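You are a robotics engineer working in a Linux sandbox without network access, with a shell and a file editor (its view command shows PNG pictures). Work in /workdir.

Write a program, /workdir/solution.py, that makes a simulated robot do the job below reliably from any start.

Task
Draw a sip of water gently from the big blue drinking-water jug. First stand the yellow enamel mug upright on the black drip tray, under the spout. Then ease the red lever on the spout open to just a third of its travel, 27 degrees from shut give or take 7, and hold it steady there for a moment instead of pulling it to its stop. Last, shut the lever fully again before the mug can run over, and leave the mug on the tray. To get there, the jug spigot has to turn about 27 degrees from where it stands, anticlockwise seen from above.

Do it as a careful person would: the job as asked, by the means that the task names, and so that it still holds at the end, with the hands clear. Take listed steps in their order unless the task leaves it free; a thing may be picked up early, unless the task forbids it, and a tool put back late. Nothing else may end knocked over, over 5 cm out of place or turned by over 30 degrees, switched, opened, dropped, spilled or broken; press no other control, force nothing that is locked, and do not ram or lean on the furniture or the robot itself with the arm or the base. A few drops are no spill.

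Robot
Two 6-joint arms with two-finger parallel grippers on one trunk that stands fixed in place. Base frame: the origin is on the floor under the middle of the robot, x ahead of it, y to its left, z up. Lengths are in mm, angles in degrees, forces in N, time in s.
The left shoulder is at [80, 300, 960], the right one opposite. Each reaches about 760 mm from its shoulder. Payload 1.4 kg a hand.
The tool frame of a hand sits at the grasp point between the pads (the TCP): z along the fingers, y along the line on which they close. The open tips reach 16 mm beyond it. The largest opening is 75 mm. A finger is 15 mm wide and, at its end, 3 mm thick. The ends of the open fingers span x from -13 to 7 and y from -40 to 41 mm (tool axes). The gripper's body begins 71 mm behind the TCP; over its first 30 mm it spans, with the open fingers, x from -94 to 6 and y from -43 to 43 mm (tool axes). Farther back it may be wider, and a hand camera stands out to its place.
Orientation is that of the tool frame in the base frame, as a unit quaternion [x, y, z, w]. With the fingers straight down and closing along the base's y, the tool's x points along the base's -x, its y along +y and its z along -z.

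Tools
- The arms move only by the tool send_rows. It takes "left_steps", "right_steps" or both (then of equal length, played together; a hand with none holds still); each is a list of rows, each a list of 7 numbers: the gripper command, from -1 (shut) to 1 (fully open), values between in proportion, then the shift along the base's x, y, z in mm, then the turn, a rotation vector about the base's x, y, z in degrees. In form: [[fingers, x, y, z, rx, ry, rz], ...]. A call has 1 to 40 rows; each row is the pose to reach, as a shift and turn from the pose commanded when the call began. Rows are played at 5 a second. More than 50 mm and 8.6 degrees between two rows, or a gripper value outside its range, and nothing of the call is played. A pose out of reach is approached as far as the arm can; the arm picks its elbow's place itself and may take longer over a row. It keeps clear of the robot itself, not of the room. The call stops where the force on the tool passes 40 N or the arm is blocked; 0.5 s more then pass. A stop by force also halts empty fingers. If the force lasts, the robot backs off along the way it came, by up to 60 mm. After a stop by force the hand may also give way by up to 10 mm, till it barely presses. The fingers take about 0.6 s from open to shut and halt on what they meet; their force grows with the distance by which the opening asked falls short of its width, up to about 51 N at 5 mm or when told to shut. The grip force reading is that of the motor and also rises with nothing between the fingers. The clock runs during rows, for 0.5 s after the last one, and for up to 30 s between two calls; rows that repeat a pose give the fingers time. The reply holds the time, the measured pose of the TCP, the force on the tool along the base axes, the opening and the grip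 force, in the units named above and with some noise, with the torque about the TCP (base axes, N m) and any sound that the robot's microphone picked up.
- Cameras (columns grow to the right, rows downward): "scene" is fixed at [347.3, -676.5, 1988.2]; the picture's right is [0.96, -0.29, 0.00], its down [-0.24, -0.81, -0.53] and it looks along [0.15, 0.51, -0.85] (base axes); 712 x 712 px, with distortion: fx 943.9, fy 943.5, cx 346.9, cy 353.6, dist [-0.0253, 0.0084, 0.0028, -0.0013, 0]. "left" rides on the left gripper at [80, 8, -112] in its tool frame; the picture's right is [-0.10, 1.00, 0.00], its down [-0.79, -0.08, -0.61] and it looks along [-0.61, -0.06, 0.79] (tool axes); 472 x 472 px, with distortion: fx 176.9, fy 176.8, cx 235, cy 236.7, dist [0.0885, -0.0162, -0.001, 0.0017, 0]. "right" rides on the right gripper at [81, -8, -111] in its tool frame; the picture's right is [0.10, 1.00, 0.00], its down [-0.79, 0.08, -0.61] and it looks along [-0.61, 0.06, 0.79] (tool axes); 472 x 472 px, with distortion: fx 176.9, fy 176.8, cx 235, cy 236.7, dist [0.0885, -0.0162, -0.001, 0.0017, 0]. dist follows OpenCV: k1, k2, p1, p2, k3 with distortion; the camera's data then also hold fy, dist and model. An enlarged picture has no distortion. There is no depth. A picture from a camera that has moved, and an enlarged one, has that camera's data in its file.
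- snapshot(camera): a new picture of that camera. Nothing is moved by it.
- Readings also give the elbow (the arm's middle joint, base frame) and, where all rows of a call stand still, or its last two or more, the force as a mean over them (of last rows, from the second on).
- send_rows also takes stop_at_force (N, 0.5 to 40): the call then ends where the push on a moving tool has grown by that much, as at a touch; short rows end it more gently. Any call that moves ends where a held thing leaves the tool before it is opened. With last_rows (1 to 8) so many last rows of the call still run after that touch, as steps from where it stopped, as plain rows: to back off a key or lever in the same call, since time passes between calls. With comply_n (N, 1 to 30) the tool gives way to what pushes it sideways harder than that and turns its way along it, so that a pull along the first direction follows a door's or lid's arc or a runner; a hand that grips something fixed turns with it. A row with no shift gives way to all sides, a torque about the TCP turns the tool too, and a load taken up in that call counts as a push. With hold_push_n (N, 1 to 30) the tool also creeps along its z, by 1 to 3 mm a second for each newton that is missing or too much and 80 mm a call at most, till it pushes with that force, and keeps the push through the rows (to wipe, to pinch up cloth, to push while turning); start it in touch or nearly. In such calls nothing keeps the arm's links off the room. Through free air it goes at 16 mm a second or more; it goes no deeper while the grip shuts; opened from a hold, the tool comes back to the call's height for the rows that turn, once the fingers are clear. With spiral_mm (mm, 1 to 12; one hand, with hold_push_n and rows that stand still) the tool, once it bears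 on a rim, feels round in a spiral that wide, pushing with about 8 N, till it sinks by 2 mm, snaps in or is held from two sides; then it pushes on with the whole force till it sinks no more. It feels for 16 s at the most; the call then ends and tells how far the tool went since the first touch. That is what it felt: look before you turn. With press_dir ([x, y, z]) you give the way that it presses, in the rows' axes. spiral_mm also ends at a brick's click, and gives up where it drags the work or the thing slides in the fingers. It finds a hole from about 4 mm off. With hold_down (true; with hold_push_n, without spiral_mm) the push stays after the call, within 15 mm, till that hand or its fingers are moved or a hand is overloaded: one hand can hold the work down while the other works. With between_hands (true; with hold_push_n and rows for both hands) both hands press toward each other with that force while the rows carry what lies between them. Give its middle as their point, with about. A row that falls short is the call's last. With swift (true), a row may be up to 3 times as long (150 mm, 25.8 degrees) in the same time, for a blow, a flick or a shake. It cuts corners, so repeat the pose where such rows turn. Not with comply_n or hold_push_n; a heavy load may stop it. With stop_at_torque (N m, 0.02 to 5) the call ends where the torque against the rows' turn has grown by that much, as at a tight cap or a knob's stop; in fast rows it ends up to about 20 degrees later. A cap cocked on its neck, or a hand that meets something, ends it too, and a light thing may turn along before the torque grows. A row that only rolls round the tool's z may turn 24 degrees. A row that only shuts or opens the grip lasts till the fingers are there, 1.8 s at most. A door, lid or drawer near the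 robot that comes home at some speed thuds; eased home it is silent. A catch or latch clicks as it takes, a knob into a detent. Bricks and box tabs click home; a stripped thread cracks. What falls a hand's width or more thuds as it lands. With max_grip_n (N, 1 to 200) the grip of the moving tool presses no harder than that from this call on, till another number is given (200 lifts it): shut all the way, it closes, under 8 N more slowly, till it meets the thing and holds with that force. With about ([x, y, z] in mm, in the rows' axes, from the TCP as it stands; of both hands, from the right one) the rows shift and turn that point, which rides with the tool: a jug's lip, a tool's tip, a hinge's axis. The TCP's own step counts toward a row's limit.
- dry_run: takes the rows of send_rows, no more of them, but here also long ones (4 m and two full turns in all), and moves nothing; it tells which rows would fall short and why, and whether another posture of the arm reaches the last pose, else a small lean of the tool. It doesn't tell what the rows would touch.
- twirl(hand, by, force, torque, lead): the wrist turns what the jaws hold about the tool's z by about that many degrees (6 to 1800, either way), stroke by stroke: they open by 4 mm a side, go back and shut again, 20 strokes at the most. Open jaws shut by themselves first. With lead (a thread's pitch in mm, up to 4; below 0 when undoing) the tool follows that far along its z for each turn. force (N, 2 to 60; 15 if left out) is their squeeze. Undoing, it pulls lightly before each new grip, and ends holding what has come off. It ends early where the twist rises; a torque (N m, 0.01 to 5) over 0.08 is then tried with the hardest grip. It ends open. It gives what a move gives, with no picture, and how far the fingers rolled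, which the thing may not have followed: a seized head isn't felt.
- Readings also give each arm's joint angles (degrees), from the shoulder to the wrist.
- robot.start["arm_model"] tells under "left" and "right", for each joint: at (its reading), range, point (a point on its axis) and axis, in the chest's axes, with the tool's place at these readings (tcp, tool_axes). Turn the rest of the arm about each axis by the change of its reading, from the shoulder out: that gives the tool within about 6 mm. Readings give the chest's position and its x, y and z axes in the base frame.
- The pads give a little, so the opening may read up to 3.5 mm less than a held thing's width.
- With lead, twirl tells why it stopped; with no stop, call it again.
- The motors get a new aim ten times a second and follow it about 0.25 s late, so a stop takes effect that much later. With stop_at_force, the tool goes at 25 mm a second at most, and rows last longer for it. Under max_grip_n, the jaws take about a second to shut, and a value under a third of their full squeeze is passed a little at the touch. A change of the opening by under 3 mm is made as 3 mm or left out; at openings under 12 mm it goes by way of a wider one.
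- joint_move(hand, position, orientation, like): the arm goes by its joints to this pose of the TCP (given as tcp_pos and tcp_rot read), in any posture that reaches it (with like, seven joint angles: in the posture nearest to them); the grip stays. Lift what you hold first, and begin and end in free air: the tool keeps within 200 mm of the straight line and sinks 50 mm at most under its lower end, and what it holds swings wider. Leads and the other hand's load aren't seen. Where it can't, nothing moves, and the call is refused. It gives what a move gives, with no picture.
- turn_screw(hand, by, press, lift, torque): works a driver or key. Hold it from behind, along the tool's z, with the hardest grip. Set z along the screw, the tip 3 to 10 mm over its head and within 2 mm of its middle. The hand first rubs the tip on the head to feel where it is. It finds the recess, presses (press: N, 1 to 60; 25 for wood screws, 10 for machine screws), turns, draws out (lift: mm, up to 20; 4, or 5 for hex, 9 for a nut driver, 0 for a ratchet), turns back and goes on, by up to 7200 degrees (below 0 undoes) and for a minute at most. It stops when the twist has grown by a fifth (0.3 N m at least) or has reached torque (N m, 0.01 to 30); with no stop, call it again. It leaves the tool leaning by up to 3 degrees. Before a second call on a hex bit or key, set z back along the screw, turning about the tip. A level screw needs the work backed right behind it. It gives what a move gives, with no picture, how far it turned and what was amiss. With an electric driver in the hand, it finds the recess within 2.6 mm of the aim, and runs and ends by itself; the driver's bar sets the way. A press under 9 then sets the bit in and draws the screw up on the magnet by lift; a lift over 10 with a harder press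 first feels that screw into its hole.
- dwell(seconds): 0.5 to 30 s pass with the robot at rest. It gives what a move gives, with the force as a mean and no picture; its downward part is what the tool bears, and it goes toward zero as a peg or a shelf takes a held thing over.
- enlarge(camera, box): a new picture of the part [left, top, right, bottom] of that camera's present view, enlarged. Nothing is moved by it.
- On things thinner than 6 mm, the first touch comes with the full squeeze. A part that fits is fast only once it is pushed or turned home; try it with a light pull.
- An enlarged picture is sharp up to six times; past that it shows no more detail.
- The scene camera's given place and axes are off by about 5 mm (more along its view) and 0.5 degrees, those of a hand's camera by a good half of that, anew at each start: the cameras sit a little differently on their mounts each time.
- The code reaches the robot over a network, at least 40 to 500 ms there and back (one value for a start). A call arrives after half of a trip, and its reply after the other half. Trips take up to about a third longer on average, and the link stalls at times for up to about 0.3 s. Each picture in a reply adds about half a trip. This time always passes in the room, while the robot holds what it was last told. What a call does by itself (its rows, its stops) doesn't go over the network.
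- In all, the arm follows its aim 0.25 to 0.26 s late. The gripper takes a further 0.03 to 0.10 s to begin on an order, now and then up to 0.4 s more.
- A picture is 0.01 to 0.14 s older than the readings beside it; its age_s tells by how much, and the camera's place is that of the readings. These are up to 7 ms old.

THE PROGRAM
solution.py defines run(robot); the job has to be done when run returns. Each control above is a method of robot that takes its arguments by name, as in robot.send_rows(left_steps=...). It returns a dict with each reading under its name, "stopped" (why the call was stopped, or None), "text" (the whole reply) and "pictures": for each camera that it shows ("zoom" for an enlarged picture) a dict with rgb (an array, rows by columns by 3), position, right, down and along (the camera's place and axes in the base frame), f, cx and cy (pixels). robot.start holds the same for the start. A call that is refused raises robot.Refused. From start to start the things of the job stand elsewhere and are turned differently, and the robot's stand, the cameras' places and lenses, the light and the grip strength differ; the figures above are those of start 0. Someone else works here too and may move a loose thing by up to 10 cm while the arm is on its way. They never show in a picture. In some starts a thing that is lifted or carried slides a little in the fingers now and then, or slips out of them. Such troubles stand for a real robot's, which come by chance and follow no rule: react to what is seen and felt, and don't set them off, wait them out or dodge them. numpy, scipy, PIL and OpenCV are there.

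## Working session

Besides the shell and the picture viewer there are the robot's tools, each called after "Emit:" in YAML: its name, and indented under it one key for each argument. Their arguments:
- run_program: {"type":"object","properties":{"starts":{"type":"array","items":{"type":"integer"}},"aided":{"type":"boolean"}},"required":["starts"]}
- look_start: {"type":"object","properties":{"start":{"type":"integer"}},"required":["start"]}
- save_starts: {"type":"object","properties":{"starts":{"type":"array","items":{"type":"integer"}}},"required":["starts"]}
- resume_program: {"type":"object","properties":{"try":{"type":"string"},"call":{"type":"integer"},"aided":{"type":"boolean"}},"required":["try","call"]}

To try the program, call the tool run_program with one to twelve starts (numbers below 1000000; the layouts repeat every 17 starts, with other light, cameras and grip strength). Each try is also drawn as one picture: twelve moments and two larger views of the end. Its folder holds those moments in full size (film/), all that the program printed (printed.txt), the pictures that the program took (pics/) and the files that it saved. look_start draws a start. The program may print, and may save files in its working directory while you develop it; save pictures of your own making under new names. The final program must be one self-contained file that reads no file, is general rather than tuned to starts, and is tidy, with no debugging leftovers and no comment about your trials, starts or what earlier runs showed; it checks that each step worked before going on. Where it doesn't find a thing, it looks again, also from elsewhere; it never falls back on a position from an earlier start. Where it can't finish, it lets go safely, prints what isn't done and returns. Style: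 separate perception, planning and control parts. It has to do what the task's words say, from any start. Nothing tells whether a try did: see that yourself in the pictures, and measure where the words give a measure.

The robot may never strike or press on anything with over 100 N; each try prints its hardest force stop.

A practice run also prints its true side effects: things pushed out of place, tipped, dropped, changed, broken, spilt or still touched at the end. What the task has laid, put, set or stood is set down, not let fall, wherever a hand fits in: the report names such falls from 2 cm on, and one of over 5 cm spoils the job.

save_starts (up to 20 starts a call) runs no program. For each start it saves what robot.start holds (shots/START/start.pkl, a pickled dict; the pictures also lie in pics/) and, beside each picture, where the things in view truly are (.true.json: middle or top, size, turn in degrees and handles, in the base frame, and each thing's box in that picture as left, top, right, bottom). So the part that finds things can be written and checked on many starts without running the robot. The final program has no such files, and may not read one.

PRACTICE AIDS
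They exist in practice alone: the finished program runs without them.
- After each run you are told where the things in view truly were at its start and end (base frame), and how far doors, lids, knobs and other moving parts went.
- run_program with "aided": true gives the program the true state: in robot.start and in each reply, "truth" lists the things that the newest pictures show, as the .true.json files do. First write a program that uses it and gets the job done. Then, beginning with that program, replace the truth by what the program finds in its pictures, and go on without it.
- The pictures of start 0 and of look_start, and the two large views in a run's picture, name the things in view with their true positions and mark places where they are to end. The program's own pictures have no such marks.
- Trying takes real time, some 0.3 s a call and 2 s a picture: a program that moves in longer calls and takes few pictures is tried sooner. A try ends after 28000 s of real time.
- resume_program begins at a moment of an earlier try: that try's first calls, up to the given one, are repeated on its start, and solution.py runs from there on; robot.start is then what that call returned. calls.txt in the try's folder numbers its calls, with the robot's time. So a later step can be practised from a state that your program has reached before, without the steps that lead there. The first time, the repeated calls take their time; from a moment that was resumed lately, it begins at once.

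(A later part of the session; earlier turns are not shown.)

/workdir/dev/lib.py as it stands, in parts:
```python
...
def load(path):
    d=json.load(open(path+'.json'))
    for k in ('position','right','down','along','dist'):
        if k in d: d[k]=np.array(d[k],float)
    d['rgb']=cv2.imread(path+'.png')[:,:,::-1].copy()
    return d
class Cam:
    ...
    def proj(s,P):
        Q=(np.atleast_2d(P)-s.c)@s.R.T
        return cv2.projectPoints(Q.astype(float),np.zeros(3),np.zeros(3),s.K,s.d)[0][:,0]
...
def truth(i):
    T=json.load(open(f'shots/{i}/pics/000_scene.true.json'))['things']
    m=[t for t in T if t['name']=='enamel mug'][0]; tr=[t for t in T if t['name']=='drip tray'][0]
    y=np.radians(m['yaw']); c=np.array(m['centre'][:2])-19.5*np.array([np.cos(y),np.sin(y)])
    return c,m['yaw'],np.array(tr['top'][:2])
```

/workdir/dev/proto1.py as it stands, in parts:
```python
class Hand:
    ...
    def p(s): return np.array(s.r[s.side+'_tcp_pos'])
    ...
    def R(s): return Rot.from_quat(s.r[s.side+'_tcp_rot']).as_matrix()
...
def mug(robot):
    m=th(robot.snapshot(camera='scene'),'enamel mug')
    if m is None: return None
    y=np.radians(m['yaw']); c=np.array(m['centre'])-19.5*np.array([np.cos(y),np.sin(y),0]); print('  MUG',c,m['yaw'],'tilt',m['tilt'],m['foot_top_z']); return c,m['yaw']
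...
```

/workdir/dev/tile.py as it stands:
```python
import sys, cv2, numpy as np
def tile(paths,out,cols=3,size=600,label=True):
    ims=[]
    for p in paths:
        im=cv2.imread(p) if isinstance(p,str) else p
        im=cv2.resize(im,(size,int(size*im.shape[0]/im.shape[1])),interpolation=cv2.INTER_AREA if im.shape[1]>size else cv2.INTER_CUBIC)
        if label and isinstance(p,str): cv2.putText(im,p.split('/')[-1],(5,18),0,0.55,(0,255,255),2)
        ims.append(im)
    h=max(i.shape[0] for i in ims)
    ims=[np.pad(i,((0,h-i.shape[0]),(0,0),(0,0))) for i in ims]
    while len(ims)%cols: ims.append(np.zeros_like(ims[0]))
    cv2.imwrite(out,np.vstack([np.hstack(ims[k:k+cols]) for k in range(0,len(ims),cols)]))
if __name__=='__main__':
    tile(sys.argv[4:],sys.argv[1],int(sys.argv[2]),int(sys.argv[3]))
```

View /workdir/dev/t.png

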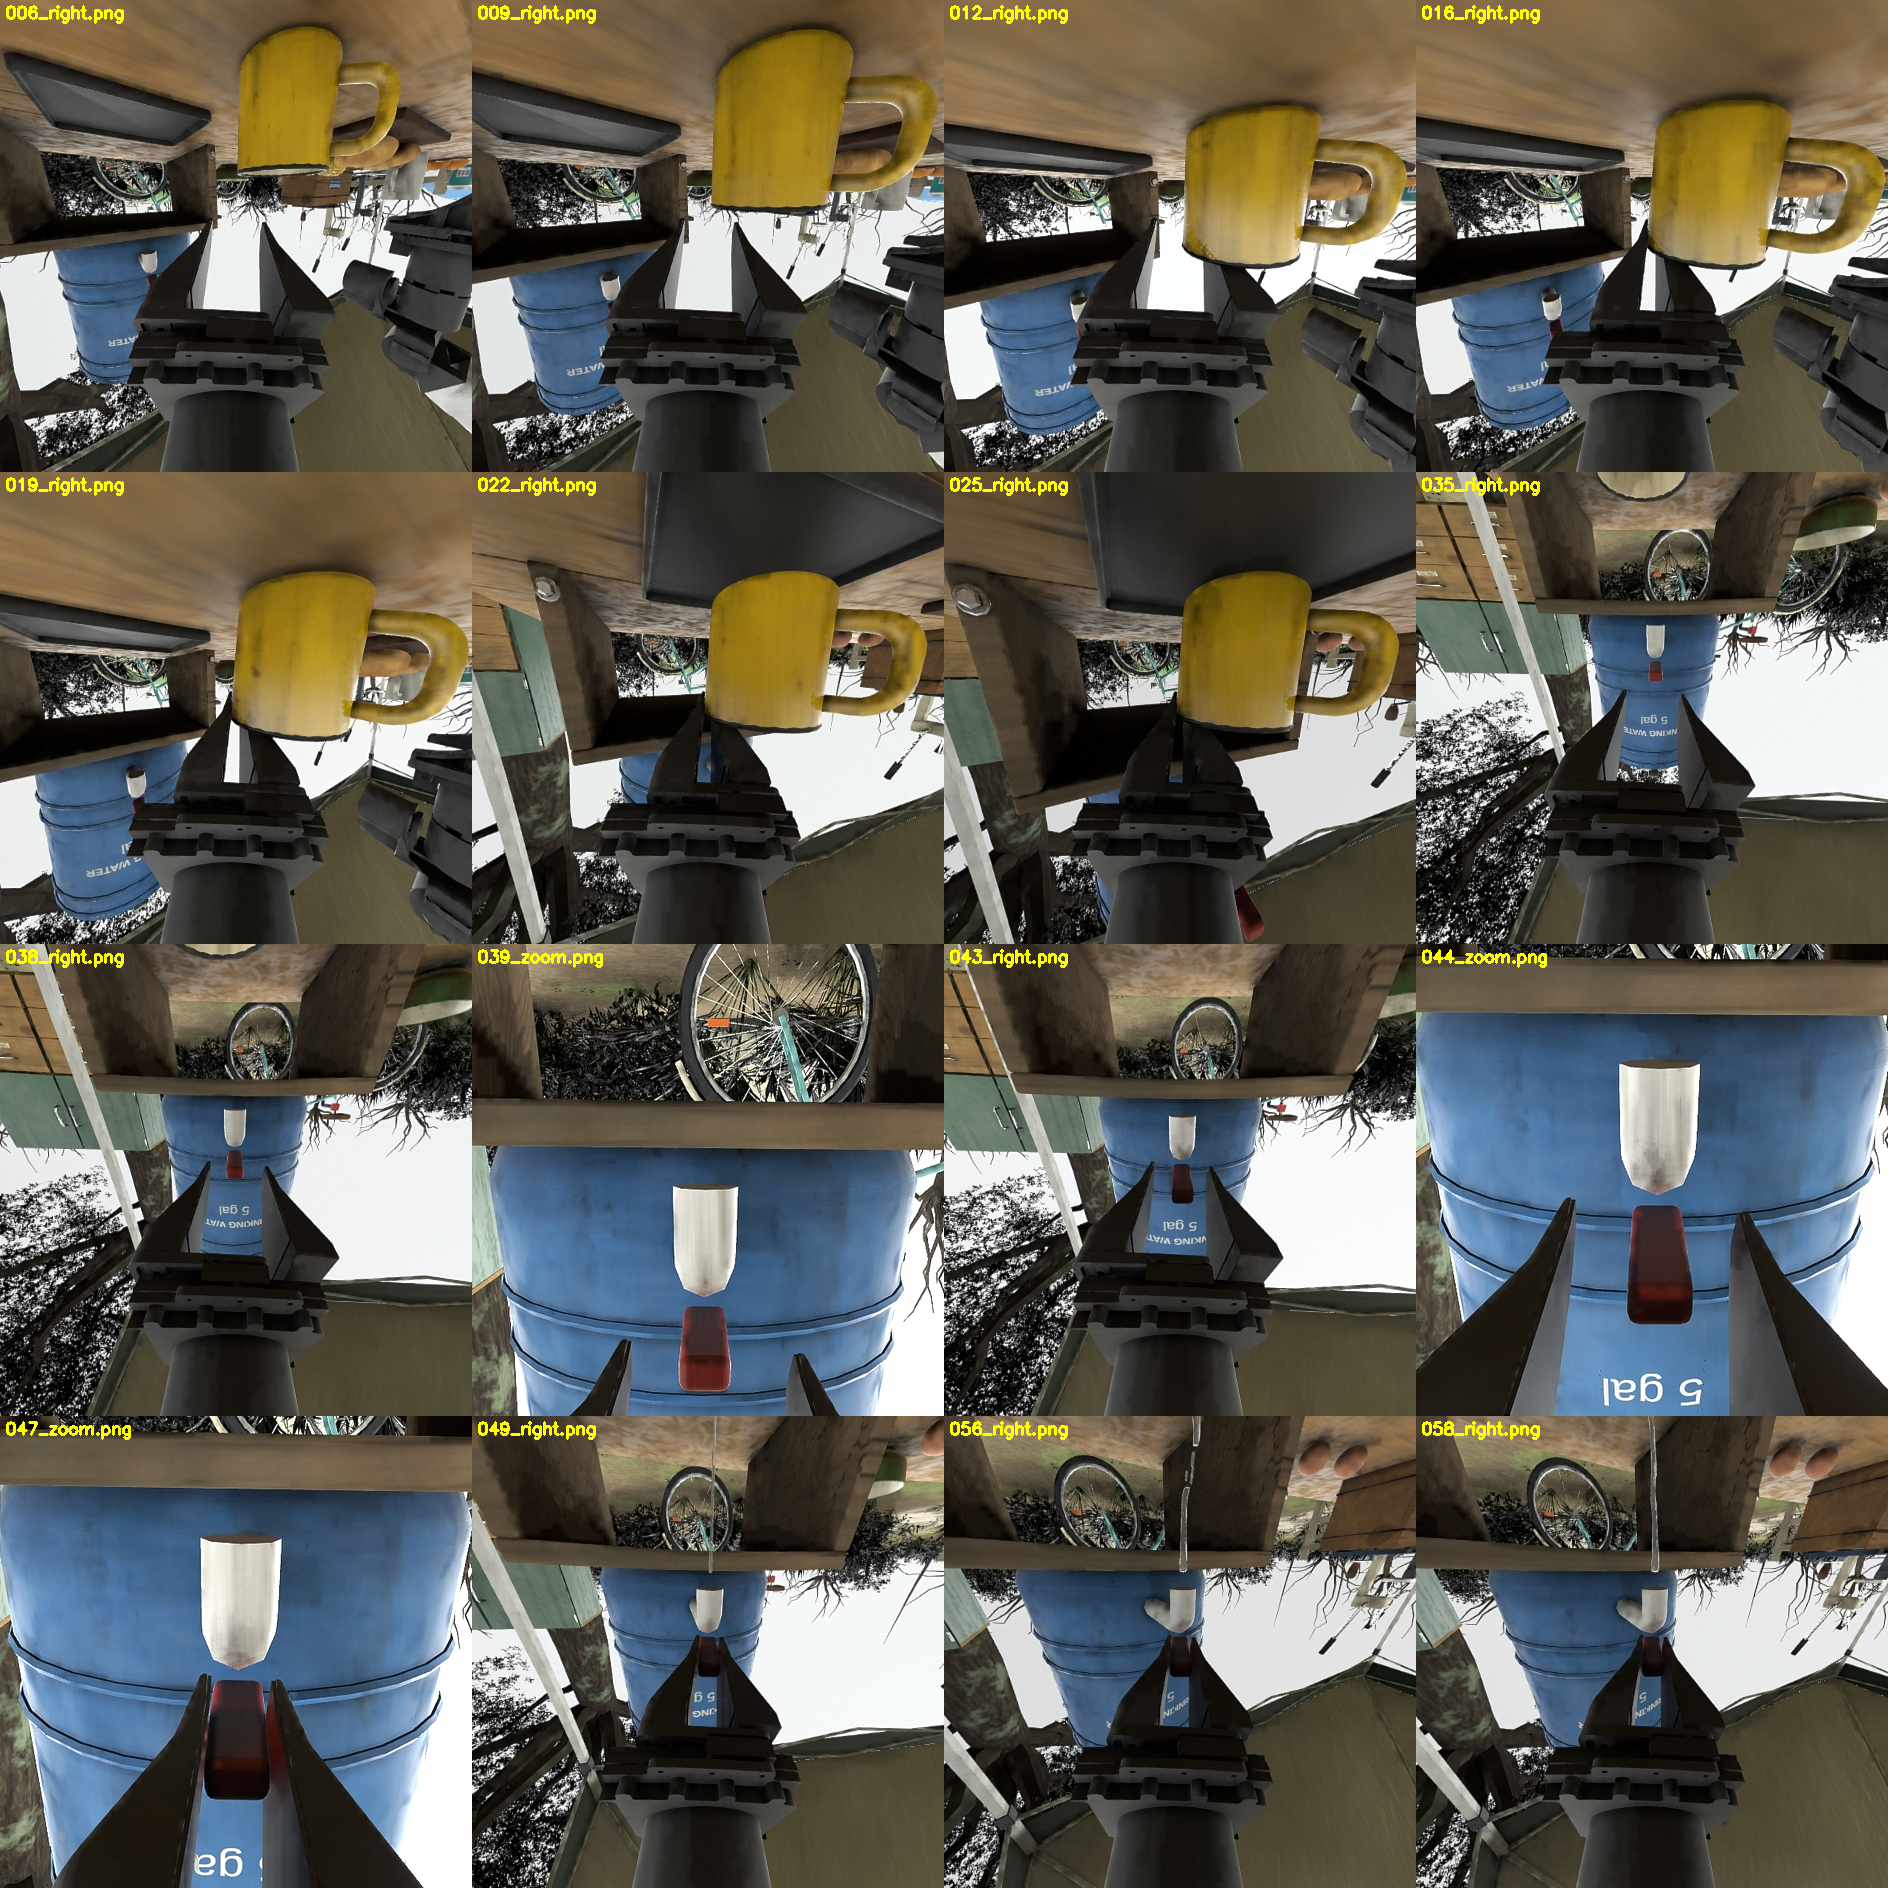

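Emit:
save_starts:
  starts: [17,18,19,20,21,22,23,24,25,26,27,28,29,30,31,32,33,34,35,36]

```text
shots/17: start.pkl, pics/000_scene.true.json, pics/000_right.true.json, pics/000_left.true.json
shots/18: start.pkl, pics/000_scene.true.json, pics/000_right.true.json, pics/000_left.true.json
shots/19: start.pkl, pics/000_scene.true.json, pics/000_right.true.json, pics/000_left.true.json
shots/20: start.pkl, pics/000_scene.true.json, pics/000_right.true.json, pics/000_left.true.json
shots/21: start.pkl, pics/000_scene.true.json, pics/000_right.true.json, pics/000_left.true.json
shots/22: start.pkl, pics/000_scene.true.json, pics/000_right.true.json, pics/000_left.true.json
shots/23: start.pkl, pics/000_scene.true.json, pics/000_right.true.json, pics/000_left.true.json
shots/24: start.pkl, pics/000_scene.true.json, pics/000_right.true.json, pics/000_left.true.json
shots/25: start.pkl, pics/000_scene.true.json, pics/000_right.true.json, pics/000_left.true.json
shots/26: start.pkl, pics/000_scene.true.json, pics/000_right.true.json, pics/000_left.true.json
shots/27: start.pkl, pics/000_scene.true.json, pics/000_right.true.json, pics/000_left.true.json
shots/28: start.pkl, pics/000_scene.true.json, pics/000_right.true.json, pics/000_left.true.json
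shots/29: start.pkl, pics/000_scene.true.json, pics/000_right.true.json, pics/000_left.true.json
shots/30: start.pkl, pics/000_scene.true.json, pics/000_right.true.json, pics/000_left.true.json
shots/31: start.pkl, pics/000_scene.true.json, pics/000_right.true.json, pics/000_left.true.json
shots/32: start.pkl, pics/000_scene.true.json, pics/000_right.true.json, pics/000_left.true.json
shots/33: start.pkl, pics/000_scene.true.json, pics/000_right.true.json, pics/000_left.true.json
shots/34: start.pkl, pics/000_scene.true.json, pics/000_right.true.json, pics/000_left.true.json
shots/35: start.pkl, pics/000_scene.true.json, pics/000_right.true.json, pics/000_left.true.json
shots/36: start.pkl, pics/000_scene.true.json, pics/000_right.true.json, pics/000_left.true.json
```

Emit:
save_starts:
  starts: [37,38,39,40,41,42,43,44,45,46,47,48,49,50,51,52,53,54,55,56]

```text
shots/37: start.pkl, pics/000_scene.true.json, pics/000_right.true.json, pics/000_left.true.json
shots/38: start.pkl, pics/000_scene.true.json, pics/000_right.true.json, pics/000_left.true.json
shots/39: start.pkl, pics/000_scene.true.json, pics/000_right.true.json, pics/000_left.true.json
shots/40: start.pkl, pics/000_scene.true.json, pics/000_right.true.json, pics/000_left.true.json
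shots/41: start.pkl, pics/000_scene.true.json, pics/000_right.true.json, pics/000_left.true.json
shots/42: start.pkl, pics/000_scene.true.json, pics/000_right.true.json, pics/000_left.true.json
shots/43: start.pkl, pics/000_scene.true.json, pics/000_right.true.json, pics/000_left.true.json
shots/44: start.pkl, pics/000_scene.true.json, pics/000_right.true.json, pics/000_left.true.json
shots/45: start.pkl, pics/000_scene.true.json, pics/000_right.true.json, pics/000_left.true.json
shots/46: start.pkl, pics/000_scene.true.json, pics/000_right.true.json, pics/000_left.true.json
shots/47: start.pkl, pics/000_scene.true.json, pics/000_right.true.json, pics/000_left.true.json
shots/48: start.pkl, pics/000_scene.true.json, pics/000_right.true.json, pics/000_left.true.json
shots/49: start.pkl, pics/000_scene.true.json, pics/000_right.true.json, pics/000_left.true.json
shots/50: start.pkl, pics/000_scene.true.json, pics/000_right.true.json, pics/000_left.true.json
shots/51: start.pkl, pics/000_scene.true.json, pics/000_right.true.json, pics/000_left.true.json
shots/52: start.pkl, pics/000_scene.true.json, pics/000_right.true.json, pics/000_left.true.json
shots/53: start.pkl, pics/000_scene.true.json, pics/000_right.true.json, pics/000_left.true.json
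shots/54: start.pkl, pics/000_scene.true.json, pics/000_right.true.json, pics/000_left.true.json
shots/55: start.pkl, pics/000_scene.true.json, pics/000_right.true.json, pics/000_left.true.json
shots/56: start.pkl, pics/000_scene.true.json, pics/000_right.true.json, pics/000_left.true.json
```

```bash
cd /workdir
python3 - <<'EOF'
import sys; sys.path.insert(0,'dev')
from lib import *
crops=[]
for i in range(57):
    s=pickle.load(open(f'shots/{i}/start.pkl','rb')); p=s['pictures']['scene']; c=Cam(p); im=p['rgb']
    m,y,t=truth(i)
    if i>=17:
        m0,y0,t0=truth(i%17); c0=pickle.load(open(f'shots/{i%17}/start.pkl','rb'))['pictures']['scene']
        if i<26: print(i,m-m0,y-y0,t-t0,p['position']-c0['position'],p['f'],c0['f'])
    T=json.load(open(f'shots/{i}/pics/000_scene.true.json'))['things']
    b=[t for t in T if t['name']=='enamel mug'][0]['box']; cx,cy=(b[0]+b[2])//2,(b[1]+b[3])//2
    a=cv2.getRectSubPix(im,(140,140),(cx,cy))
    h=s['pictures']['left']; c=Cam(h); R=Rot.from_quat(s['left_tcp_rot']).as_matrix(); uv=c.proj(np.array(s['left_tcp_pos'])+np.array([[7,-38,16],[7,38,16]])@R.T)
    z=cv2.resize(h['rgb'][195:235,175:315],None,fx=2,fy=2,interpolation=cv2.INTER_CUBIC)
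    for u in uv: cv2.drawMarker(z,tuple(((u-[175,195]+.5)*2).astype(int)),(255,0,0),cv2.MARKER_CROSS,5)
    crops.append((a,z))
A=[c[0] for c in crops[:56]]; Z=[c[1] for c in crops[:35]]
top=np.vstack([np.hstack(A[k:k+14]) for k in range(0,56,14)]); bot=np.vstack([np.hstack(Z[k:k+7]) for k in range(0,35,7)])
cv2.imwrite('dev/t.png',np.vstack([top,bot])[:,:,::-1])
EOF
```

```text
17 [0. 0.] 0.0 [0. 0.] [-123.9 -107.9 -130.4] 943.9 943.9
18 [0. 0.] 0.0 [0. 0.] [-502.4   -9.   415.2] 943.9 888.4
19 [0. 0.] 0.0 [0. 0.] [ -11.   444.  -645.1] 672.1 943.9
20 [0. 0.] 0.0 [0. 0.] [-217.7 -246.4  198. ] 833.6 744.2
21 [0. 0.] 0.0 [0. 0.] [-101.6 1048.3 -350.2] 855.8 943.9
22 [0. 0.] 0.0 [0. 0.] [-355.9  -75.2  -78.8] 938.4 903.1
23 [0. 0.] 0.0 [0. 0.] [ 679.2  937.1 -198.1] 930.7 734.3
24 [0. 0.] 0.0 [0. 0.] [-258.8 -120.9  261.4] 943.9 745.5
25 [0. 0.] 0.0 [0. 0.] [-416.3  316.5  204.7] 937.3 921.2
```

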